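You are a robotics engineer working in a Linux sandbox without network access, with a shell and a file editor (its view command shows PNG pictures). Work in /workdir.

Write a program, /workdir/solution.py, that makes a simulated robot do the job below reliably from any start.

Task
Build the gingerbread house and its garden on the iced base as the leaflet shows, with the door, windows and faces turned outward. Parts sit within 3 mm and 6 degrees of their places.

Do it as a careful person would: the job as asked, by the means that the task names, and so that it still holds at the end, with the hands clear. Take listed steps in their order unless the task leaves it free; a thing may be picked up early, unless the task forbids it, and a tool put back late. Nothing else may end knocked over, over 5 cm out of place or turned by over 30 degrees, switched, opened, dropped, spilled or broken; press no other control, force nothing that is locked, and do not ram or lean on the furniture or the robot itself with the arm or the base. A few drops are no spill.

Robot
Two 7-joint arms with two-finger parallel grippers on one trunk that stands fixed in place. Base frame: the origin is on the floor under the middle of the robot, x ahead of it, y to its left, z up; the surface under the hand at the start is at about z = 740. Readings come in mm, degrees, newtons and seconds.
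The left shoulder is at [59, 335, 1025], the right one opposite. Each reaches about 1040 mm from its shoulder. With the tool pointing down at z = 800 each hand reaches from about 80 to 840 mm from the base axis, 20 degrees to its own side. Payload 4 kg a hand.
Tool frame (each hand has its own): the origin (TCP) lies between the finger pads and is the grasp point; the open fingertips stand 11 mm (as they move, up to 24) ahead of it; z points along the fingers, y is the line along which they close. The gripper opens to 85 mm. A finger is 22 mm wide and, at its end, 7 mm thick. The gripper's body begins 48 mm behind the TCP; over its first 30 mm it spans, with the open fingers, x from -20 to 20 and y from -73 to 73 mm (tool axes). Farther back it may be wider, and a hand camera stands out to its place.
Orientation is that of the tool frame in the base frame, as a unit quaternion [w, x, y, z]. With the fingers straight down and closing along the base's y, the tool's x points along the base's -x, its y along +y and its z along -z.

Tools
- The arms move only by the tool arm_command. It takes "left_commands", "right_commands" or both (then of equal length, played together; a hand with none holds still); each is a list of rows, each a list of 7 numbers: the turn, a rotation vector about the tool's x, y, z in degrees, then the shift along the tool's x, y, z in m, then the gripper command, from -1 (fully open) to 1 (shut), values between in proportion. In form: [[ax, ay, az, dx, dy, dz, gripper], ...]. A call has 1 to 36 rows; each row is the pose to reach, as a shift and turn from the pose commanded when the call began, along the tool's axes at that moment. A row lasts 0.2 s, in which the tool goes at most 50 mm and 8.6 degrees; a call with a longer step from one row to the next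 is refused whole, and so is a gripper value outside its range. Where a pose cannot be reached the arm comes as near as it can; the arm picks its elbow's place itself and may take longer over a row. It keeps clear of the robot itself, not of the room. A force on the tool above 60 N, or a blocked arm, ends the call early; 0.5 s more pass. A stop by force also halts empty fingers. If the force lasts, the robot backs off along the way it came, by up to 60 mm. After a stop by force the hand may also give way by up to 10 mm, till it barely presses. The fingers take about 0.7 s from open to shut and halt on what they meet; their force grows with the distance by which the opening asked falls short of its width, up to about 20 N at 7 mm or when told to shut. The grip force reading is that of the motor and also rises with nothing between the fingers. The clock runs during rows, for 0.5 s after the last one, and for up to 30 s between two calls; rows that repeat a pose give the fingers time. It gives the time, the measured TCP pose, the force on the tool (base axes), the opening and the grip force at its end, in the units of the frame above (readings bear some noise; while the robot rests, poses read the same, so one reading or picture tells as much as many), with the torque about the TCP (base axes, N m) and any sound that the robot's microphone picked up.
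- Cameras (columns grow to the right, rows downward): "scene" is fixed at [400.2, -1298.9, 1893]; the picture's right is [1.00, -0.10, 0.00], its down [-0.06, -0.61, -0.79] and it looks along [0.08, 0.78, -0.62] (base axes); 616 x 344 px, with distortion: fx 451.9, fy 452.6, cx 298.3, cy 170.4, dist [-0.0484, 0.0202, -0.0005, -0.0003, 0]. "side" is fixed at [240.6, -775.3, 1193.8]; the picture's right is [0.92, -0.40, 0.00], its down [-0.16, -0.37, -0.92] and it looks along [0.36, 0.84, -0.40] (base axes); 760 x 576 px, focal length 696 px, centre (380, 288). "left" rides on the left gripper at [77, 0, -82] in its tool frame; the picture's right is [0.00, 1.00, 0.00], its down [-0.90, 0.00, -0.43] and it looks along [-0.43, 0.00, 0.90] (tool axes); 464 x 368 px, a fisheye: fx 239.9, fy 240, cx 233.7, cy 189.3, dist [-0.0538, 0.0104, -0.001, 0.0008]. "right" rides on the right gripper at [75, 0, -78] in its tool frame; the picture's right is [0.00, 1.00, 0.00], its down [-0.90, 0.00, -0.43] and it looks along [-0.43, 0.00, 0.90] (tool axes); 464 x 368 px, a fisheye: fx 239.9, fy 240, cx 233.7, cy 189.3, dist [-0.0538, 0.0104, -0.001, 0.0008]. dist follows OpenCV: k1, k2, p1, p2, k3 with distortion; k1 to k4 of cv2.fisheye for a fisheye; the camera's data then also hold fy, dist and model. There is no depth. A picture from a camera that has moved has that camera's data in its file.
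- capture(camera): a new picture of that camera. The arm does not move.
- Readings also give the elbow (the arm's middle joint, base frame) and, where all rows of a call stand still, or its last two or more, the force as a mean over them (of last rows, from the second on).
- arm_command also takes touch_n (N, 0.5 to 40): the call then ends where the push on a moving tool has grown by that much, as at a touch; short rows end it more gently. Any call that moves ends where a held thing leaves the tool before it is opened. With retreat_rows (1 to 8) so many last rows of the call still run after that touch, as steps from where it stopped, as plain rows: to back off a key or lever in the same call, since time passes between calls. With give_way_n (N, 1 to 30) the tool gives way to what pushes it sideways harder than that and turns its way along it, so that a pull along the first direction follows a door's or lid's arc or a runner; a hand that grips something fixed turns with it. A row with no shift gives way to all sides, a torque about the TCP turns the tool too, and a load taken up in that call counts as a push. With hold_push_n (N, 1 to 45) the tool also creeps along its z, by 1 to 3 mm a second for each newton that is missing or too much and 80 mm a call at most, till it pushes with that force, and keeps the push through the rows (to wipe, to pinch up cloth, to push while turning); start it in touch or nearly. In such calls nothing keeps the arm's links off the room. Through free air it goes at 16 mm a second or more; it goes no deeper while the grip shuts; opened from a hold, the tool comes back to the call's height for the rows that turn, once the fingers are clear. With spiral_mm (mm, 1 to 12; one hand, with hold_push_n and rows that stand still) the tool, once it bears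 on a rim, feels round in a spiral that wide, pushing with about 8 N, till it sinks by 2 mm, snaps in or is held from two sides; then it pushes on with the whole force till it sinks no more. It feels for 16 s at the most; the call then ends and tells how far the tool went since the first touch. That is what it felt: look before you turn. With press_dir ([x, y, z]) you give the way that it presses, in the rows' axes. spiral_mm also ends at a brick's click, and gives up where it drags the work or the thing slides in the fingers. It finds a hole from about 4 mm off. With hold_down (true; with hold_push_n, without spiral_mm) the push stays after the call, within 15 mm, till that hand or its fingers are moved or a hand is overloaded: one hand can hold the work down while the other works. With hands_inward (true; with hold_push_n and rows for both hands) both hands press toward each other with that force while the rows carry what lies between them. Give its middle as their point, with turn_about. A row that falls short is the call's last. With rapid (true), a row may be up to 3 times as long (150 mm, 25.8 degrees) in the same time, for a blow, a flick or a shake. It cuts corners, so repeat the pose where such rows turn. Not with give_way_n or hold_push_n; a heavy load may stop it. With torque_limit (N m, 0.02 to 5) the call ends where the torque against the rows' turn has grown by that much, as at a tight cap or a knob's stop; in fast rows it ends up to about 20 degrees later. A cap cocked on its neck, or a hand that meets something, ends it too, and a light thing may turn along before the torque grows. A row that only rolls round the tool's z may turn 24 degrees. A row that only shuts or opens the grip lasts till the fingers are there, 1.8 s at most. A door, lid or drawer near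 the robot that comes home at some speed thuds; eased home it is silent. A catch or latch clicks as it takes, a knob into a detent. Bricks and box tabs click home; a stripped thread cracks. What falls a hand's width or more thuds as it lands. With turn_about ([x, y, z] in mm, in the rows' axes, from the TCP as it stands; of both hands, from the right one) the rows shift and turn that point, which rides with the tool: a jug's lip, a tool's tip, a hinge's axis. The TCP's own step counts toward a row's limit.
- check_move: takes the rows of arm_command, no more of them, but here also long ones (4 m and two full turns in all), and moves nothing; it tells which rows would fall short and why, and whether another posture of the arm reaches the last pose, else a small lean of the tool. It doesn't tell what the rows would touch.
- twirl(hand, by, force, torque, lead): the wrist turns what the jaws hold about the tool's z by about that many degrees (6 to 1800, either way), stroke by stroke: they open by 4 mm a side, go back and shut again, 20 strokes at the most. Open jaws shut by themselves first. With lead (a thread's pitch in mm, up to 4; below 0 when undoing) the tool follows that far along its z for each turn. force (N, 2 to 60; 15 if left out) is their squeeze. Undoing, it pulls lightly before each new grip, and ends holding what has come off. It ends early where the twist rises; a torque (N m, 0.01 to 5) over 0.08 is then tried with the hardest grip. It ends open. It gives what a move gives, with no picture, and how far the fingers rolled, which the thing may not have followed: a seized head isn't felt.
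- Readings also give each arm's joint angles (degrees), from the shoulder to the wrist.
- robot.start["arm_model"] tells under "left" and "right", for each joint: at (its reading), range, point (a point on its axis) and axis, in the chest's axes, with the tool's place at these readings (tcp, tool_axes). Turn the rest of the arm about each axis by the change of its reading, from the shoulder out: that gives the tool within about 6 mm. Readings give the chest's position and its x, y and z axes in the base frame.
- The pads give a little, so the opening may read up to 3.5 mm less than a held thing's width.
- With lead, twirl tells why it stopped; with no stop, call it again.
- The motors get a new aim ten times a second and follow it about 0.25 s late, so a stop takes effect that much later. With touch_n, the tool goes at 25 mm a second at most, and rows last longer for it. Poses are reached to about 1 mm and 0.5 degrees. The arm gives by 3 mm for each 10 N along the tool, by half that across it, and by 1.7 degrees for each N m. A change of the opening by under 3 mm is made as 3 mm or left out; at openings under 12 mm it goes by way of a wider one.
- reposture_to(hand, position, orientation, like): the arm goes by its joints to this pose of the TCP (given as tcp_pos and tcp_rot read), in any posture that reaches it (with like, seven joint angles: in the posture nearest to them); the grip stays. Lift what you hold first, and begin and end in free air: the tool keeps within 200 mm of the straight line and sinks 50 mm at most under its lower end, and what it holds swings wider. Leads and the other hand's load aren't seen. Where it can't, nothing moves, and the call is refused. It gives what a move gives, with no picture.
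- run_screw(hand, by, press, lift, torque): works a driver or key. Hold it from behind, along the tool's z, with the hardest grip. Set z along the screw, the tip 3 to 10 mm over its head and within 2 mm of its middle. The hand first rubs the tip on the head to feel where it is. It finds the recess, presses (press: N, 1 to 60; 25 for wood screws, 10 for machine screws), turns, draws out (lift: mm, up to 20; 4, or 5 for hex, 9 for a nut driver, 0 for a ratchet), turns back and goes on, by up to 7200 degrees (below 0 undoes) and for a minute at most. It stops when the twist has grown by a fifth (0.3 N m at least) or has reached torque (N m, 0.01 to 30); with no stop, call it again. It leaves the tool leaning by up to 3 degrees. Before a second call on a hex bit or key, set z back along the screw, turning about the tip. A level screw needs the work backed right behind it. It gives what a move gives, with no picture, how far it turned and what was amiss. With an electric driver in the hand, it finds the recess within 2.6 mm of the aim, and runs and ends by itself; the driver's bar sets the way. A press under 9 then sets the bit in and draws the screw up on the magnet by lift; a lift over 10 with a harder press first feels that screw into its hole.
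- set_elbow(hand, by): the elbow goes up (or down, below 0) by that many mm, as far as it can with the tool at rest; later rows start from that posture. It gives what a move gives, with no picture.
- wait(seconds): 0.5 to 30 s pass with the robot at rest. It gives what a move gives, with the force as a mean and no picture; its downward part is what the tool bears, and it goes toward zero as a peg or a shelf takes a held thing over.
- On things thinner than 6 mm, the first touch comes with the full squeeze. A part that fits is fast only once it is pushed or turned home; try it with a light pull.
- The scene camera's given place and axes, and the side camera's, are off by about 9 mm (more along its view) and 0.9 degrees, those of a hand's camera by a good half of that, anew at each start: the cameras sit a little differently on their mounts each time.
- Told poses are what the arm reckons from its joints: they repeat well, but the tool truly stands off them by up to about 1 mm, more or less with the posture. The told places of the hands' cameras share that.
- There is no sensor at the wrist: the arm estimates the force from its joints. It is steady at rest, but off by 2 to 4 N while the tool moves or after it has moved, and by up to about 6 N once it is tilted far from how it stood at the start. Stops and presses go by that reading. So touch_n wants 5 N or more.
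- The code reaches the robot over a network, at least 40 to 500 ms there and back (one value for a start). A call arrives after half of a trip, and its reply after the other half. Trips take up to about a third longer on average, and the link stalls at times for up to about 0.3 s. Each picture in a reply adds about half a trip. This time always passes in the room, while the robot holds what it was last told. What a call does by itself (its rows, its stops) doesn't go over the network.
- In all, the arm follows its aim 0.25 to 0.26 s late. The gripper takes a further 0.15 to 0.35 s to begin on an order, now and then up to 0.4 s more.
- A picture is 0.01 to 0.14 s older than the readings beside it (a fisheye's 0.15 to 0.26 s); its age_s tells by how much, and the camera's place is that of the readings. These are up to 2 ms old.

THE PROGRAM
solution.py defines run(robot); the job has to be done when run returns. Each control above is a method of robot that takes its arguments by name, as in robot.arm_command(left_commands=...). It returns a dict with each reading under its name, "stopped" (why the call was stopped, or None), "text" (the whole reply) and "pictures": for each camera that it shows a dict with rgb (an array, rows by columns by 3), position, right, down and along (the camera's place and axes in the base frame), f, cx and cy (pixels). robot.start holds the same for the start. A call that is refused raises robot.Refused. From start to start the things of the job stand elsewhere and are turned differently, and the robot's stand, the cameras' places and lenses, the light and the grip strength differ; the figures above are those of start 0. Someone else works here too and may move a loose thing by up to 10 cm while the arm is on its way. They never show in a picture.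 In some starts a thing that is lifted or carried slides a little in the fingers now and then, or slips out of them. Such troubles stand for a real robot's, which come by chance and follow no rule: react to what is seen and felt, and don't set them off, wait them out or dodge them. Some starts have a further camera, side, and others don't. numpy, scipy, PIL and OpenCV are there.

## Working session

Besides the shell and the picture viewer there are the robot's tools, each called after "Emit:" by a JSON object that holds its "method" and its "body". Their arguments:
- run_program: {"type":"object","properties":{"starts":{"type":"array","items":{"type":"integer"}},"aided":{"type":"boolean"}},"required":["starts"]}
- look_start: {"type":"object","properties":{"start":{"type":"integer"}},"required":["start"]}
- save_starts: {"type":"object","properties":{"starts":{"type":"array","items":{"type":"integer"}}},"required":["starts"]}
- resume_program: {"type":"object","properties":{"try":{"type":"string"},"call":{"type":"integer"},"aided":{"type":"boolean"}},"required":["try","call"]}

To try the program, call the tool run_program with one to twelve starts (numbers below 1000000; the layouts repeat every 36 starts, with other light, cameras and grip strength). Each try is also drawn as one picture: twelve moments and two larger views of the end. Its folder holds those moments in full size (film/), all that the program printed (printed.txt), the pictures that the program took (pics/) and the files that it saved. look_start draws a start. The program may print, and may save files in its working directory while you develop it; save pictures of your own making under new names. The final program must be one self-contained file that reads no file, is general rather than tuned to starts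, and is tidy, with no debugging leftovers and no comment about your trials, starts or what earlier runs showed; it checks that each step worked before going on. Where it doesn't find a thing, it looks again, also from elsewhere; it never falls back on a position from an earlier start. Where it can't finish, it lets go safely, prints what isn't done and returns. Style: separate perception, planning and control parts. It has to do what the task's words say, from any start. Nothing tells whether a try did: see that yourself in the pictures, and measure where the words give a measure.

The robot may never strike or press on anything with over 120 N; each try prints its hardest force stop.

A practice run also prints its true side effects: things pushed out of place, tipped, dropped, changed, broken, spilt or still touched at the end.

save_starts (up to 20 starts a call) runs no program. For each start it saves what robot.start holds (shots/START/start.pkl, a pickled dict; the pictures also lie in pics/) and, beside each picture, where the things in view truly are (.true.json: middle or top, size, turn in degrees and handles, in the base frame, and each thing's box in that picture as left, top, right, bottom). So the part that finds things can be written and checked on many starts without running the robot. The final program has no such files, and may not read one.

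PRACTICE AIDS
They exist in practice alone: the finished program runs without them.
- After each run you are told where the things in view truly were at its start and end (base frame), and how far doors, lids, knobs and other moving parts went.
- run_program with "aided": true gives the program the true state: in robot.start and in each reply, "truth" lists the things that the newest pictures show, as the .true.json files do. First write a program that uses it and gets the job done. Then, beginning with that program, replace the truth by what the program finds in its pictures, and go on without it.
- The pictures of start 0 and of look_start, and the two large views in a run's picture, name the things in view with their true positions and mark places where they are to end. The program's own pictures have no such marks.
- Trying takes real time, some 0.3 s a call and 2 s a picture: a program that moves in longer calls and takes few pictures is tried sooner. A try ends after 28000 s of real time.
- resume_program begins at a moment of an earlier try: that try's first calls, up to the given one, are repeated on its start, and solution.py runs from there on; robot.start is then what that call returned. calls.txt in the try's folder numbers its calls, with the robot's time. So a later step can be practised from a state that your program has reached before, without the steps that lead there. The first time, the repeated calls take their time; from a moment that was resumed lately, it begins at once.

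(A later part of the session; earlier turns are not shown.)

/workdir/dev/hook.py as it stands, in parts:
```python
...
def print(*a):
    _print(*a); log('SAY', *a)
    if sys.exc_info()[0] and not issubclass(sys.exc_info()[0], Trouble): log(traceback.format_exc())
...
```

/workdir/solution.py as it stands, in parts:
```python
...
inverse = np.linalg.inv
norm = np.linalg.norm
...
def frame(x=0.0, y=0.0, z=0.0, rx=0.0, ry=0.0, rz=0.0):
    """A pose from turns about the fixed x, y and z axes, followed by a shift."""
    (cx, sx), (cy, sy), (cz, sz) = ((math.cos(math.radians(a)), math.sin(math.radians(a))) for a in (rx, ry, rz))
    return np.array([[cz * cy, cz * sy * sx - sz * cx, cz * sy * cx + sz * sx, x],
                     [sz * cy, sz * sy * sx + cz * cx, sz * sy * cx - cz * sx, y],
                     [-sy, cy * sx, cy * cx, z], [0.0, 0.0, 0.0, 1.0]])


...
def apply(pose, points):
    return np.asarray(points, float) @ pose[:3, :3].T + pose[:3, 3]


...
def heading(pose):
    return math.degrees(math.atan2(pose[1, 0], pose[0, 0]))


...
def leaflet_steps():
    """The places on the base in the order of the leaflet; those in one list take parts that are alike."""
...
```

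Emit:
{"method": "run_program", "body": {"starts": [180,181,182,183,184,185,186,187,188,189]}}

```text
start 180: the program ran to its end; ended at 957 s after 426 calls; force stops 0; side effects: none; picture: runs/090_start180/film.png
truly, at the start (base frame, mm): iced gingerbread base middle [510.0, 38.0, 755.0], turned 178.0 degrees; gingerbread wall middle [612.0, 354.0, 783.0], turned -87.0 degrees; gingerbread wall middle [660.0, 356.0, 783.0], turned -87.0 degrees; gingerbread door gable middle [708.0, 359.0, 813.0], turned -87.0 degrees; gingerbread window gable middle [756.0, 361.0, 813.0], turned -87.0 degrees; gingerbread fence middle [620.0, -184.0, 770.0], turned -93.0 degrees; gingerbread fence middle [614.0, -288.0, 770.0], turned -93.0 degrees; gingerbread man middle [686.0, -170.0, 787.0], turned -93.0 degrees; snowman cookie middle [682.0, -244.0, 781.0], turned -93.0 degrees; forked tree cookie middle [750.0, -191.0, 790.0], turned -93.0 degrees; pointed tree cookie middle [744.0, -295.0, 794.0], turned -93.0 degrees; gingerbread roof middle [371.0, 241.0, 753.0], turned 89.0 degrees; candy cane middle [658.0, -323.0, 784.0], turned -93.0 degrees; gingerbread roof middle [403.0, -272.0, 753.0], turned -164.0 degrees; candy cane middle [698.0, -325.0, 784.0], turned -93.0 degrees; garden cookie rack middle [682.0, -239.0, 749.0], turned -93.0 degrees
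truly, at the end (base frame, mm): iced gingerbread base middle [430.0, -42.0, 748.0], turned 178.0 degrees; gingerbread wall middle [408.0, -76.0, 793.0], turned -92.0 degrees; gingerbread wall middle [509.0, -80.0, 793.0], turned 88.0 degrees; gingerbread door gable middle [461.0, -29.0, 811.0], turned 178.0 degrees; gingerbread window gable middle [457.0, -129.0, 811.0], turned -2.0 degrees; gingerbread fence middle [324.0, 54.0, 768.0], turned 178.0 degrees; gingerbread fence middle [540.0, 46.0, 768.0], turned 178.0 degrees; gingerbread man middle [392.0, 31.0, 785.0], turned 178.0 degrees; snowman cookie middle [326.0, -4.0, 779.0], turned 178.0 degrees; forked tree cookie middle [323.0, -89.0, 788.0], turned 178.0 degrees; pointed tree cookie middle [323.0, -89.0, 804.0], turned -92.0 degrees; gingerbread roof middle [508.0, -80.0, 854.0], turned -2.0 degrees; candy cane middle [434.0, 37.0, 782.0], turned 178.0 degrees; gingerbread roof middle [410.0, -78.0, 854.0], turned 178.0 degrees; candy cane middle [503.0, 35.0, 782.0], turned -2.0 degrees; peppermint stick middle [459.0, -80.0, 884.0], turned 178.0 degrees

start 181: the program ran to its end; ended at 802 s after 385 calls; force stops 0; side effects: none; picture: runs/090_start181/film.png
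truly, at the start (base frame, mm): iced gingerbread base middle [532.0, -42.0, 748.0], turned 15.0 degrees; gingerbread wall middle [625.0, 242.0, 783.0], turned -90.0 degrees; gingerbread wall middle [673.0, 242.0, 783.0], turned -90.0 degrees; gingerbread door gable middle [721.0, 242.0, 813.0], turned -90.0 degrees; gingerbread window gable middle [769.0, 242.0, 813.0], turned -90.0 degrees; gingerbread fence middle [601.0, -281.0, 770.0], turned -83.0 degrees; gingerbread fence middle [614.0, -384.0, 770.0], turned -83.0 degrees; gingerbread man middle [664.0, -255.0, 787.0], turned -83.0 degrees; snowman cookie middle [673.0, -330.0, 781.0], turned -83.0 degrees; forked tree cookie middle [730.0, -265.0, 790.0], turned -83.0 degrees; pointed tree cookie middle [743.0, -368.0, 794.0], turned -83.0 degrees; gingerbread roof middle [424.0, 220.0, 753.0], turned -11.0 degrees; candy cane middle [663.0, -411.0, 784.0], turned -83.0 degrees; gingerbread roof middle [386.0, -393.0, 753.0], turned 86.0 degrees; candy cane middle [702.0, -406.0, 784.0], turned -83.0 degrees; peppermint stick middle [826.0, 267.0, 745.0], turned 23.0 degrees
truly, at the end (base frame, mm): iced gingerbread base middle [532.0, -42.0, 748.0], turned 15.0 degrees; gingerbread wall middle [446.0, -30.0, 793.0], turned -75.0 degrees; gingerbread wall middle [542.0, -2.0, 793.0], turned 105.0 degrees; gingerbread door gable middle [507.0, -64.0, 811.0], turned 16.0 degrees; gingerbread window gable middle [481.0, 32.0, 811.0], turned -164.0 degrees; gingerbread fence middle [660.0, -102.0, 768.0], turned 15.0 degrees; gingerbread fence middle [452.0, -159.0, 768.0], turned 15.0 degrees; gingerbread man middle [589.0, -101.0, 785.0], turned 15.0 degrees; snowman cookie middle [642.0, -48.0, 779.0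], turned 15.0 degrees; forked tree cookie middle [620.0, 33.0, 788.0], turned 15.0 degrees; pointed tree cookie middle [620.0, 33.0, 804.0], turned -75.0 degrees; gingerbread roof middle [541.0, -3.0, 854.0], turned 15.0 degrees; candy cane middle [484.0, -137.0, 782.0], turned -165.0 degrees; gingerbread roof middle [446.0, -28.0, 854.0], turned -165.0 degrees; candy cane middle [551.0, -120.0, 782.0], turned 14.0 degrees; peppermint stick middle [494.0, -16.0, 884.0], turned 15.0 degrees

start 182: the program ran to its end; ended at 734 s after 352 calls; force stops 0; side effects: none; picture: runs/090_start182/film.png
truly, at the start (base frame, mm): iced gingerbread base middle [534.0, 52.0, 748.0], turned 10.0 degrees; gingerbread wall middle [617.0, 439.0, 783.0], turned -95.0 degrees; gingerbread wall middle [665.0, 435.0, 783.0], turned -95.0 degrees; gingerbread door gable middle [712.0, 431.0, 813.0], turned -95.0 degrees; gingerbread window gable middle [760.0, 427.0, 813.0], turned -95.0 degrees; gingerbread fence middle [623.0, -152.0, 770.0], turned -92.0 degrees; gingerbread fence middle [620.0, -256.0, 770.0], turned -92.0 degrees; gingerbread man middle [689.0, -137.0, 787.0], turned -92.0 degrees; snowman cookie middle [686.0, -211.0, 781.0], turned -92.0 degrees; forked tree cookie middle [753.0, -157.0, 790.0], turned -92.0 degrees; pointed tree cookie middle [750.0, -260.0, 794.0], turned -92.0 degrees; gingerbread roof middle [402.0, 323.0, 753.0], turned -174.0 degrees; candy cane middle [664.0, -290.0, 784.0], turned -92.0 degrees; gingerbread roof middle [424.0, -207.0, 753.0], turned -61.0 degrees; candy cane middle [704.0, -291.0, 784.0], turned -92.0 degrees; peppermint stick middle [615.0, 66.0, 761.0], turned -3.0 degrees
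truly, at the end (base frame, mm): iced gingerbread base middle [534.0, 52.0, 748.0], turned 10.0 degrees; gingerbread wall middle [449.0, 72.0, 793.0], turned -80.0 degrees; gingerbread wall middle [548.0, 90.0, 793.0], turned 100.0 degrees; gingerbread door gable middle [507.0, 32.0, 811.0], turned 10.0 degrees; gingerbread window gable middle [490.0, 130.0, 811.0], turned -170.0 degrees; gingerbread fence middle [656.0, -20.0, 768.0], turned 10.0 degrees; gingerbread fence middle [444.0, -58.0, 768.0], turned 10.0 degrees; gingerbread man middle [586.0, -13.0, 785.0], turned 10.0 degrees; snowman cookie middle [644.0, 35.0, 779.0], turned 10.0 degrees; forked tree cookie middle [628.0, 119.0, 788.0], turned 10.0 degrees; pointed tree cookie middle [628.0, 119.0, 804.0], turned -80.0 degrees; gingerbread roof middle [450.0, 73.0, 854.0], turned -170.0 degrees; candy cane middle [546.0, -27.0, 782.0], turned 10.0 degrees; gingerbread roof middle [547.0, 89.0, 854.0], turned 10.0 degrees; candy cane middle [478.0, -39.0, 782.0], turned -169.0 degrees; peppermint stick middle [498.0, 82.0, 884.0], turned 10.0 degrees
Setback: the second roof was not in its place.

start 183: the program ran to its end; ended at 872 s after 354 calls; force stops 0; side effects: none; picture: runs/090_start183/film.png
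truly, at the start (base frame, mm): iced gingerbread base middle [498.0, 71.0, 748.0], turned 169.0 degrees; gingerbread wall middle [609.0, 374.0, 783.0], turned -88.0 degrees; gingerbread wall middle [657.0, 376.0, 783.0], turned -88.0 degrees; gingerbread door gable middle [705.0, 377.0, 813.0], turned -88.0 degrees; gingerbread window gable middle [753.0, 379.0, 813.0], turned -88.0 degrees; gingerbread fence middle [618.0, -227.0, 770.0], turned -86.0 degrees; gingerbread fence middle [626.0, -331.0, 770.0], turned -86.0 degrees; gingerbread man middle [681.0, -204.0, 787.0], turned -86.0 degrees; snowman cookie middle [687.0, -279.0, 781.0], turned -86.0 degrees; forked tree cookie middle [747.0, -217.0, 790.0], turned -86.0 degrees; pointed tree cookie middle [756.0, -321.0, 794.0], turned -86.0 degrees; gingerbread roof middle [421.0, 347.0, 753.0], turned 5.0 degrees; candy cane middle [673.0, -360.0, 784.0], turned -86.0 degrees; gingerbread roof middle [371.0, -225.0, 753.0], turned 10.0 degrees; candy cane middle [713.0, -356.0, 784.0], turned -86.0 degrees; peppermint stick middle [751.0, 87.0, 745.0], turned -163.0 degrees
truly, at the end (base frame, mm): iced gingerbread base middle [498.0, 71.0, 748.0], turned 169.0 degrees; gingerbread wall middle [472.0, 40.0, 793.0], turned -101.0 degrees; gingerbread wall middle [570.0, 22.0, 793.0], turned 79.0 degrees; gingerbread door gable middle [531.0, 80.0, 811.0], turned 169.0 degrees; gingerbread window gable middle [512.0, -18.0, 811.0], turned -11.0 degrees; gingerbread fence middle [622.0, 140.0, 768.0], turned 169.0 degrees; gingerbread fence middle [410.0, 182.0, 768.0], turned 169.0 degrees; gingerbread man middle [472.0, 149.0, 785.0], turned 169.0 degrees; snowman cookie middle [402.0, 126.0, 779.0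], turned 169.0 degrees; forked tree cookie middle [385.0, 42.0, 788.0], turned 169.0 degrees; pointed tree cookie middle [386.0, 42.0, 804.0], turned -101.0 degrees; gingerbread roof middle [569.0, 21.0, 854.0], turned -11.0 degrees; candy cane middle [515.0, 149.0, 782.0], turned 169.0 degrees; gingerbread roof middle [473.0, 40.0, 854.0], turned 169.0 degrees; candy cane middle [582.0, 135.0, 782.0], turned -11.0 degrees; peppermint stick middle [521.0, 32.0, 884.0], turned 169.0 degrees

start 184: the program ran to its end; ended at 1173 s after 466 calls; force stops 0; side effects: none; picture: runs/090_start184/film.png
truly, at the start (base frame, mm): iced gingerbread base middle [507.0, 30.0, 754.0], turned -178.0 degrees; gingerbread wall middle [657.0, 327.0, 783.0], turned -86.0 degrees; gingerbread wall middle [705.0, 330.0, 783.0], turned -86.0 degrees; gingerbread door gable middle [753.0, 334.0, 813.0], turned -86.0 degrees; gingerbread window gable middle [801.0, 338.0, 813.0], turned -86.0 degrees; gingerbread fence middle [640.0, -193.0, 770.0], turned -75.0 degrees; gingerbread fence middle [667.0, -293.0, 770.0], turned -75.0 degrees; gingerbread man middle [698.0, -159.0, 787.0], turned -75.0 degrees; snowman cookie middle [717.0, -231.0, 781.0], turned -75.0 degrees; forked tree cookie middle [766.0, -159.0, 790.0], turned -75.0 degrees; pointed tree cookie middle [792.0, -260.0, 794.0], turned -75.0 degrees; gingerbread roof middle [498.0, 423.0, 753.0], turned -111.0 degrees; candy cane middle [719.0, -313.0, 784.0], turned -75.0 degrees; gingerbread roof middle [485.0, -286.0, 753.0], turned 146.0 degrees; candy cane middle [757.0, -303.0, 784.0], turned -75.0 degrees; peppermint stick middle [481.0, 163.0, 745.0], turned 153.0 degrees
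truly, at the end (base frame, mm): iced gingerbread base middle [538.0, 26.0, 748.0], turned 179.0 degrees; gingerbread wall middle [517.0, -10.0, 793.0], turned -91.0 degrees; gingerbread wall middle [617.0, -10.0, 793.0], turned 90.0 degrees; gingerbread door gable middle [568.0, 40.0, 811.0], turned 179.0 degrees; gingerbread window gable middle [567.0, -60.0, 811.0], turned -1.0 degrees; gingerbread fence middle [647.0, 116.0, 768.0], turned 179.0 degrees; gingerbread fence middle [431.0, 119.0, 768.0], turned 179.0 degrees; gingerbread man middle [498.0, 98.0, 785.0], turned 179.0 degrees; snowman cookie middle [433.0, 62.0, 779.0], turned 179.0 degrees; forked tree cookie middle [432.0, -23.0, 788.0], turned 179.0 degrees; pointed tree cookie middle [432.0, -23.0, 804.0], turned -91.0 degrees; gingerbread roof middle [616.0, -11.0, 854.0], turned -1.0 degrees; candy cane middle [540.0, 106.0, 782.0], turned 179.0 degrees; gingerbread roof middle [518.0, -9.0, 854.0], turned 179.0 degrees; candy cane middle [609.0, 105.0, 782.0], turned 0.0 degrees; peppermint stick middle [567.0, -10.0, 884.0], turned 179.0 degrees

start 185: the program ran to its end; ended at 786 s after 336 calls; force stops 0; side effects: none; picture: runs/090_start185/film.png
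truly, at the start (base frame, mm): iced gingerbread base middle [569.0, -1.0, 748.0], turned 4.0 degrees; gingerbread wall middle [637.0, 394.0, 783.0], turned -97.0 degrees; gingerbread wall middle [685.0, 388.0, 783.0], turned -97.0 degrees; gingerbread door gable middle [732.0, 382.0, 813.0], turned -97.0 degrees; gingerbread window gable middle [780.0, 376.0, 813.0], turned -97.0 degrees; gingerbread fence middle [670.0, -235.0, 770.0], turned -95.0 degrees; gingerbread fence middle [661.0, -339.0, 770.0], turned -95.0 degrees; gingerbread man middle [737.0, -223.0, 787.0], turned -95.0 degrees; snowman cookie middle [730.0, -297.0, 781.0], turned -95.0 degrees; forked tree cookie middle [800.0, -246.0, 790.0], turned -95.0 degrees; pointed tree cookie middle [791.0, -350.0, 794.0], turned -95.0 degrees; gingerbread roof middle [483.0, 346.0, 753.0], turned 95.0 degrees; candy cane middle [703.0, -375.0, 784.0], turned -95.0 degrees; gingerbread roof middle [479.0, -266.0, 753.0], turned 50.0 degrees; candy cane middle [743.0, -378.0, 784.0], turned -95.0 degrees; peppermint stick middle [586.0, 150.0, 745.0], turned 108.0 degrees
truly, at the end (base frame, mm): iced gingerbread base middle [569.0, -1.0, 748.0], turned 4.0 degrees; gingerbread wall middle [487.0, 28.0, 793.0], turned -85.0 degrees; gingerbread wall middle [586.0, 35.0, 793.0], turned 95.0 degrees; gingerbread door gable middle [540.0, -18.0, 811.0], turned 5.0 degrees; gingerbread window gable middle [533.0, 81.0, 811.0], turned -175.0 degrees; gingerbread fence middle [683.0, -85.0, 768.0], turned 5.0 degrees; gingerbread fence middle [469.0, -101.0, 768.0], turned 4.0 degrees; gingerbread man middle [614.0, -70.0, 785.0], turned 5.0 degrees; snowman cookie middle [676.0, -28.0, 779.0], turned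 5.0 degrees; forked tree cookie middle [670.0, 57.0, 788.0], turned 4.0 degrees; pointed tree cookie middle [670.0, 57.0, 804.0], turned -86.0 degrees; gingerbread roof middle [585.0, 36.0, 854.0], turned 5.0 degrees; candy cane middle [573.0, -80.0, 782.0], turned 4.0 degrees; gingerbread roof middle [488.0, 27.0, 854.0], turned -175.0 degrees; candy cane middle [505.0, -86.0, 782.0], turned -175.0 degrees; peppermint stick middle [537.0, 32.0, 884.0], turned 5.0 degrees

start 186: the program ran to its end; ended at 823 s after 342 calls; force stops 0; side effects: none; picture: runs/090_start186/film.png
truly, at the start (base frame, mm): iced gingerbread base middle [646.0, 99.0, 748.0], turned -91.0 degrees; gingerbread wall middle [656.0, 405.0, 783.0], turned -85.0 degrees; gingerbread wall middle [704.0, 409.0, 783.0], turned -85.0 degrees; gingerbread door gable middle [752.0, 414.0, 813.0], turned -85.0 degrees; gingerbread window gable middle [800.0, 418.0, 813.0], turned -85.0 degrees; gingerbread fence middle [670.0, -192.0, 770.0], turned -91.0 degrees; gingerbread fence middle [668.0, -296.0, 770.0], turned -91.0 degrees; gingerbread man middle [735.0, -175.0, 787.0], turned -91.0 degrees; snowman cookie middle [734.0, -250.0, 781.0], turned -91.0 degrees; forked tree cookie middle [800.0, -195.0, 790.0], turned -91.0 degrees; pointed tree cookie middle [798.0, -299.0, 794.0], turned -91.0 degrees; gingerbread roof middle [433.0, 339.0, 753.0], turned 79.0 degrees; candy cane middle [712.0, -329.0, 784.0], turned -91.0 degrees; gingerbread roof middle [531.0, -201.0, 753.0], turned -155.0 degrees; candy cane middle [752.0, -330.0, 784.0], turned -91.0 degrees; peppermint stick middle [596.0, 185.0, 761.0], turned 141.0 degrees
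truly, at the end (base frame, mm): iced gingerbread base middle [646.0, 99.0, 748.0], turned -91.0 degrees; gingerbread wall middle [681.0, 78.0, 793.0], turned -1.0 degrees; gingerbread wall middle [683.0, 178.0, 793.0], turned 179.0 degrees; gingerbread door gable middle [632.0, 129.0, 811.0], turned -91.0 degrees; gingerbread window gable middle [732.0, 127.0, 811.0], turned 89.0 degrees; gingerbread fence middle [556.0, 209.0, 768.0], turned -91.0 degrees; gingerbread fence middle [551.0, -7.0, 768.0], turned -91.0 degrees; gingerbread man middle [573.0, 61.0, 785.0], turned -91.0 degrees; snowman cookie middle [609.0, -5.0, 779.0], turned -91.0 degrees; forked tree cookie middle [693.0, -6.0, 788.0], turned -92.0 degrees; pointed tree cookie middle [693.0, -6.0, 804.0], turned -1.0 degrees; gingerbread roof middle [680.0, 79.0, 854.0], turned -91.0 degrees; candy cane middle [568.0, 171.0, 782.0], turned 89.0 degrees; gingerbread roof middle [682.0, 177.0, 854.0], turned 89.0 degrees; candy cane middle [566.0, 102.0, 782.0], turned -92.0 degrees; peppermint stick middle [682.0, 128.0, 884.0], turned -91.0 degrees

start 187: the program ran to its end; ended at 934 s after 359 calls; force stops 0; side effects: none; picture: runs/090_start187/film.png
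truly, at the start (base frame, mm): iced gingerbread base middle [456.0, -13.0, 748.0], turned 27.0 degrees; gingerbread wall middle [616.0, 305.0, 783.0], turned -92.0 degrees; gingerbread wall middle [664.0, 304.0, 783.0], turned -92.0 degrees; gingerbread door gable middle [712.0, 302.0, 813.0], turned -92.0 degrees; gingerbread window gable middle [760.0, 301.0, 813.0], turned -92.0 degrees; gingerbread fence middle [664.0, -289.0, 770.0], turned -97.0 degrees; gingerbread fence middle [652.0, -393.0, 770.0], turned -97.0 degrees; gingerbread man middle [730.0, -279.0, 787.0], turned -97.0 degrees; snowman cookie middle [722.0, -354.0, 781.0], turned -97.0 degrees; forked tree cookie middle [793.0, -304.0, 790.0], turned -97.0 degrees; pointed tree cookie middle [781.0, -408.0, 794.0], turned -97.0 degrees; gingerbread roof middle [349.0, 263.0, 753.0], turned 97.0 degrees; candy cane middle [693.0, -430.0, 784.0], turned -97.0 degrees; gingerbread roof middle [384.0, -318.0, 753.0], turned 6.0 degrees; candy cane middle [732.0, -435.0, 784.0], turned -97.0 degrees; peppermint stick middle [442.0, -16.0, 761.0], turned 40.0 degrees
truly, at the end (base frame, mm): iced gingerbread base middle [456.0, -13.0, 748.0], turned 27.0 degrees; gingerbread wall middle [369.0, -18.0, 793.0], turned -63.0 degrees; gingerbread wall middle [458.0, 28.0, 793.0], turned 117.0 degrees; gingerbread door gable middle [436.0, -40.0, 811.0], turned 27.0 degrees; gingerbread window gable middle [390.0, 49.0, 811.0], turned -153.0 degrees; gingerbread fence middle [594.0, -47.0, 768.0], turned 27.0 degrees; gingerbread fence middle [401.0, -144.0, 768.0], turned 27.0 degrees; gingerbread man middle [524.0, -60.0, 785.0], turned 27.0 degrees; snowman cookie middle [565.0, 3.0, 779.0],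 turned 27.0 degrees; forked tree cookie middle [527.0, 79.0, 788.0], turned 27.0 degrees; pointed tree cookie middle [527.0, 79.0, 804.0], turned -63.0 degrees; gingerbread roof middle [369.0, -18.0, 854.0], turned -153.0 degrees; candy cane middle [490.0, -84.0, 782.0], turned 27.0 degrees; gingerbread roof middle [457.0, 27.0, 854.0], turned 27.0 degrees; candy cane middle [429.0, -116.0, 782.0], turned -153.0 degrees; peppermint stick middle [413.0, 4.0, 884.0], turned 27.0 degrees

start 188: the program ran to its end; ended at 691 s after 332 calls; force stops 0; side effects: none; picture: runs/090_start188/film.png
truly, at the start (base frame, mm): iced gingerbread base middle [562.0, 20.0, 748.0], turned -3.0 degrees; gingerbread wall middle [625.0, 342.0, 783.0], turned -90.0 degrees; gingerbread wall middle [673.0, 342.0, 783.0], turned -90.0 degrees; gingerbread door gable middle [721.0, 342.0, 813.0], turned -90.0 degrees; gingerbread window gable middle [769.0, 342.0, 813.0], turned -90.0 degrees; gingerbread fence middle [616.0, -221.0, 770.0], turned -85.0 degrees; gingerbread fence middle [626.0, -325.0, 770.0], turned -85.0 degrees; gingerbread man middle [680.0, -198.0, 787.0], turned -85.0 degrees; snowman cookie middle [686.0, -272.0, 781.0], turned -85.0 degrees; forked tree cookie middle [746.0, -210.0, 790.0], turned -85.0 degrees; pointed tree cookie middle [755.0, -313.0, 794.0], turned -85.0 degrees; gingerbread roof middle [490.0, 406.0, 753.0], turned 16.0 degrees; candy cane middle [673.0, -353.0, 784.0], turned -85.0 degrees; gingerbread roof middle [423.0, -347.0, 753.0], turned 33.0 degrees; candy cane middle [713.0, -350.0, 784.0], turned -85.0 degrees; peppermint stick middle [486.0, 177.0, 754.0], turned -152.0 degrees
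truly, at the end (base frame, mm): iced gingerbread base middle [562.0, 20.0, 748.0], turned -3.0 degrees; gingerbread wall middle [485.0, 59.0, 793.0], turned -93.0 degrees; gingerbread wall middle [584.0, 53.0, 793.0], turned 87.0 degrees; gingerbread door gable middle [532.0, 6.0, 811.0], turned -4.0 degrees; gingerbread window gable middle [538.0, 106.0, 811.0], turned 176.0 degrees; gingerbread fence middle [665.0, -78.0, 768.0], turned -3.0 degrees; gingerbread fence middle [449.0, -66.0, 768.0], turned -3.0 degrees; gingerbread man middle [598.0, -54.0, 785.0], turned -3.0 degrees; snowman cookie middle [665.0, -21.0, 779.0], turned -3.0 degrees; forked tree cookie middle [671.0, 64.0, 788.0], turned -3.0 degrees; pointed tree cookie middle [671.0, 63.0, 804.0], turned 87.0 degrees; gingerbread roof middle [584.0, 54.0, 854.0], turned -3.0 degrees; candy cane middle [556.0, -60.0, 782.0], turned -3.0 degrees; gingerbread roof middle [486.0, 60.0, 854.0], turned 177.0 degrees; candy cane middle [487.0, -55.0, 782.0], turned 177.0 degrees; peppermint stick middle [535.0, 58.0, 884.0], turned -3.0 degrees

start 189: the program ran to its end; ended at 935 s after 383 calls; force stops 0; side effects: none; picture: runs/090_start189/film.png
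truly, at the start (base frame, mm): iced gingerbread base middle [489.0, 54.0, 748.0], turned 161.0 degrees; gingerbread wall middle [619.0, 375.0, 783.0], turned -87.0 degrees; gingerbread wall middle [667.0, 377.0, 783.0], turned -87.0 degrees; gingerbread door gable middle [715.0, 380.0, 813.0], turned -87.0 degrees; gingerbread window gable middle [763.0, 382.0, 813.0], turned -87.0 degrees; gingerbread fence middle [639.0, -258.0, 770.0], turned -77.0 degrees; gingerbread fence middle [662.0, -359.0, 770.0], turned -77.0 degrees; gingerbread man middle [698.0, -226.0, 787.0], turned -77.0 degrees; snowman cookie middle [715.0, -299.0, 781.0], turned -77.0 degrees; forked tree cookie middle [766.0, -229.0, 790.0], turned -77.0 degrees; pointed tree cookie middle [789.0, -330.0, 794.0], turned -77.0 degrees; gingerbread roof middle [453.0, 357.0, 753.0], turned 12.0 degrees; candy cane middle [713.0, -381.0, 784.0], turned -77.0 degrees; gingerbread roof middle [410.0, -210.0, 753.0], turned 112.0 degrees; candy cane middle [752.0, -372.0, 784.0], turned -77.0 degrees; peppermint stick middle [603.0, 45.0, 761.0], turned -175.0 degrees
truly, at the end (base frame, mm): iced gingerbread base middle [486.0, 50.0, 748.0], turned 161.0 degrees; gingerbread wall middle [456.0, 24.0, 793.0], turned -109.0 degrees; gingerbread wall middle [550.0, -9.0, 793.0], turned 71.0 degrees; gingerbread door gable middle [520.0, 55.0, 811.0], turned 161.0 degrees; gingerbread window gable middle [486.0, -40.0, 811.0], turned -19.0 degrees; gingerbread fence middle [414.0, 173.0, 768.0], turned 161.0 degrees; gingerbread fence middle [618.0, 102.0, 768.0], turned 161.0 degrees; gingerbread man middle [472.0, 132.0, 785.0], turned 161.0 degrees; snowman cookie middle [398.0, 118.0, 779.0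], turned 161.0 degrees; forked tree cookie middle [370.0, 37.0, 788.0], turned 161.0 degrees; pointed tree cookie middle [370.0, 37.0, 804.0], turned -109.0 degrees; gingerbread roof middle [550.0, -8.0, 854.0], turned -19.0 degrees; candy cane middle [513.0, 126.0, 782.0], turned 158.0 degrees; gingerbread roof middle [457.0, 24.0, 854.0], turned 161.0 degrees; candy cane middle [579.0, 103.0, 782.0], turned -19.0 degrees; peppermint stick middle [503.0, 8.0, 884.0], turned 161.0 degrees
```

```bash
cd /workdir && cmp solution.py runs/090_start189/solution.py && echo same && cat > /tmp/chk.py <<'EOF'
import numpy as np, sys
sys.path.insert(0,'/workdir')
import solution as S
D={180:"430 -42 748 178;408 -76 793 -92;509 -80 793 88;461 -29 811 178;457 -129 811 -2;324 54 768 178;540 46 768 178;392 31 785 178;326 -4 779 178;323 -89 788 178;323 -89 804 -92;508 -80 854 -2;434 37 782 178;410 -78 854 178;503 35 782 -2;459 -80 884 178",
181:"532 -42 748 15;446 -30 793 -75;542 -2 793 105;507 -64 811 16;481 32 811 -164;660 -102 768 15;452 -159 768 15;589 -101 785 15;642 -48 779 15;620 33 788 15;620 33 804 -75;541 -3 854 15;484 -137 782 -165;446 -28 854 -165;551 -120 782 14;494 -16 884 15",
182:"534 52 748 10;449 72 793 -80;548 90 793 100;507 32 811 10;490 130 811 -170;656 -20 768 10;444 -58 768 10;586 -13 785 10;644 35 779 10;628 119 788 10;628 119 804 -80;450 73 854 -170;546 -27 782 10;547 89 854 10;478 -39 782 -169;498 82 884 10",
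183:"498 71 748 169;472 40 793 -101;570 22 793 79;531 80 811 169;512 -18 811 -11;622 140 768 169;410 182 768 169;472 149 785 169;402 126 779 169;385 42 788 169;386 42 804 -101;569 21 854 -11;515 149 782 169;473 40 854 169;582 135 782 -11;521 32 884 169",
184:"538 26 748 179;517 -10 793 -91;617 -10 793 90;568 40 811 179;567 -60 811 -1;647 116 768 179;431 119 768 179;498 98 785 179;433 62 779 179;432 -23 788 179;432 -23 804 -91;616 -11 854 -1;540 106 782 179;518 -9 854 179;609 105 782 0;567 -10 884 179",
185:"569 -1 748 4;487 28 793 -85;586 35 793 95;540 -18 811 5;533 81 811 -175;683 -85 768 5;469 -101 768 4;614 -70 785 5;676 -28 779 5;670 57 788 4;670 57 804 -86;585 36 854 5;573 -80 782 4;488 27 854 -175;505 -86 782 -175;537 32 884 5",
186:"646 99 748 -91;681 78 793 -1;683 178 793 179;632 129 811 -91;732 127 811 89;556 209 768 -91;551 -7 768 -91;573 61 785 -91;609 -5 779 -91;693 -6 788 -92;693 -6 804 -1;680 79 854 -91;568 171 782 89;682 177 854 89;566 102 782 -92;682 128 884 -91",
187:"456 -13 748 27;369 -18 793 -63;458 28 793 117;436 -40 811 27;390 49 811 -153;594 -47 768 27;401 -144 768 27;524 -60 785 27;565 3 779 27;527 79 788 27;527 79 804 -63;369 -18 854 -153;490 -84 782 27;457 27 854 27;429 -116 782 -153;413 4 884 27",
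188:"562 20 748 -3;485 59 793 -93;584 53 793 87;532 6 811 -4;538 106 811 176;665 -78 768 -3;449 -66 768 -3;598 -54 785 -3;665 -21 779 -3;671 64 788 -3;671 63 804 87;584 54 854 -3;556 -60 782 -3;486 60 854 177;487 -55 782 177;535 58 884 -3",
189:"486 50 748 161;456 24 793 -109;550 -9 793 71;520 55 811 161;486 -40 811 -19;414 173 768 161;618 102 768 161;472 132 785 161;398 118 779 161;370 37 788 161;370 37 804 -109;550 -8 854 -19;513 126 782 158;457 24 854 161;579 103 782 -19;503 8 884 161"}
goals=[(p.name,S.apply(g,p.model.middle)+(0,0,756),S.heading(g)) for s in S.leaflet_steps() for p in s for g in p.poses]
for k,t in D.items():
    A=np.array([r.split() for r in t.split(';')],float); B=S.frame(A[0,0],A[0,1],0,rz=A[0,3]); out=[]
    for r in A[1:]:
        q=S.apply(S.inverse(B),r[:3]); a=r[3]-A[0,3]
        n,c,h=min(goals,key=lambda g:np.linalg.norm(g[1]-q)+0.001*abs((a-g[2]+180)%360-180))
        e=(a-h+180)%360-180
        if 'stick' in n: e=(e+45)%90-45
        out.append((np.linalg.norm(c-q),abs(e),n,(q-c).round(1)))
    o=sorted(out,key=lambda o:-o[0])
    print(k,len({x[2] for x in out}),[(x[2],round(x[0],1),x[3].tolist()) for x in o[:3]],'angle',max((x[1],x[2]) for x in out))
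EOF
python /tmp/chk.py; cat runs/090_start18*/printed.txt; grep -n -i "start [0-9]\|trial\|TODO\|debug" solution.py | head
```

```text
same
180 15 [('right cane', np.float64(2.9), [2.5, 0.9, -1.2]), ('left cane', np.float64(2.4), [-2.0, 0.5, -1.2]), ('peppermint stick', np.float64(2.3), [-0.3, 2.0, 1.2])] angle (np.float64(0.0), 'window gable')
181 15 [('left cane', np.float64(3.0), [-2.7, 0.7, -1.2]), ('right cane', np.float64(2.2), [1.9, -0.3, -1.2]), ('left roof', np.float64(2.0), [-1.5, 0.8, 1.0])] angle (np.float64(1.0), 'window gable')
182 15 [('left cane', np.float64(2.9), [-2.7, 0.1, -1.2]), ('right cane', np.float64(2.2), [1.8, 0.1, -1.2]), ('right roof', np.float64(1.8), [1.3, -0.8, 1.0])] angle (np.float64(1.0), 'left cane')
183 15 [('left cane', np.float64(2.6), [-1.9, 1.1, -1.2]), ('right cane', np.float64(2.3), [1.9, 0.2, -1.2]), ('left roof', np.float64(1.7), [-1.3, 0.5, 1.0])] angle (np.float64(0.0), 'window gable')
184 15 [('right cane', np.float64(3.3), [3.1, -0.0, -1.2]), ('left cane', np.float64(1.8), [-1.3, -0.2, -1.2]), ('right roof', np.float64(1.8), [1.5, 0.3, 1.0])] angle (np.float64(1.0), 'left wall')
185 15 [('right cane', np.float64(2.7), [2.2, 0.9, -1.2]), ('left roof', np.float64(1.9), [-0.9, -1.4, 1.0]), ('left cane', np.float64(1.9), [-1.5, -0.3, -1.2])] angle (np.float64(1.0), 'window gable')
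186 15 [('left cane', np.float64(2.7), [-2.3, 0.8, -1.2]), ('right cane', np.float64(2.4), [2.1, -0.0, -1.2]), ('right roof', np.float64(1.9), [1.5, -0.7, 1.0])] angle (np.float64(1.0), 'right cane')
187 15 [('left cane', np.float64(2.8), [-2.5, 0.5, -1.2]), ('right cane', np.float64(2.5), [1.8, 1.3, -1.2]), ('left roof', np.float64(2.1), [-1.9, 0.0, 1.0])] angle (np.float64(0.0), 'window gable')
188 15 [('left cane', np.float64(3.2), [-2.7, 1.2, -1.2]), ('right roof', np.float64(2.5), [2.3, 0.1, 1.0]), ('right cane', np.float64(2.3), [1.9, -0.2, -1.2])] angle (np.float64(1.0), 'window gable')
189 15 [('right cane', np.float64(3.2), [2.9, -0.6, -1.2]), ('left cane', np.float64(2.7), [-2.4, -0.4, -1.2]), ('left roof', np.float64(2.0), [-1.5, -1.0, 1.0])] angle (np.float64(3.0), 'right cane')
Setback: the second roof was not in its place.
```

View /workdir/runs/090_start189/film.png

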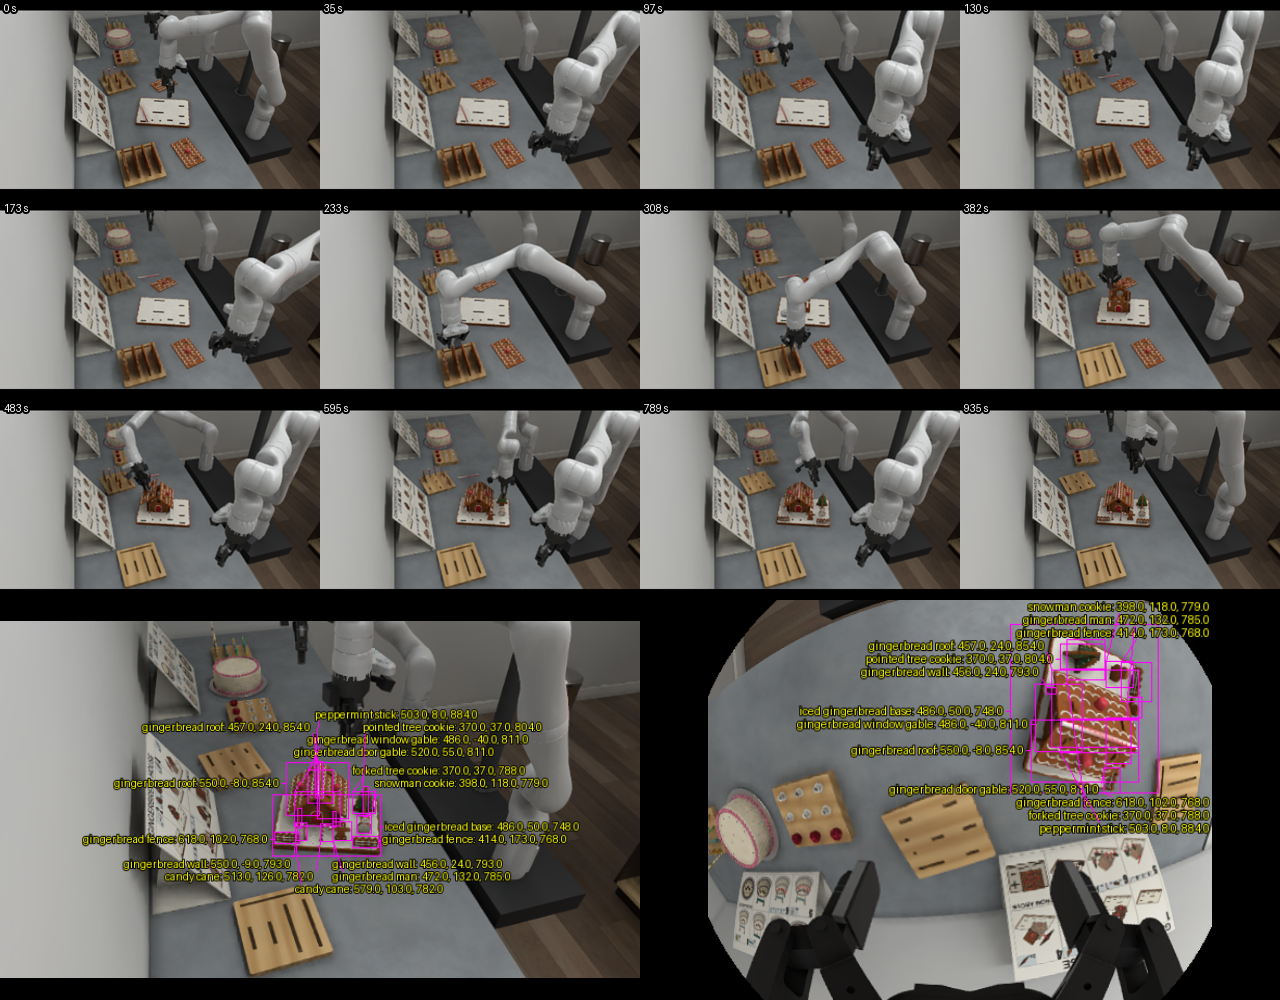

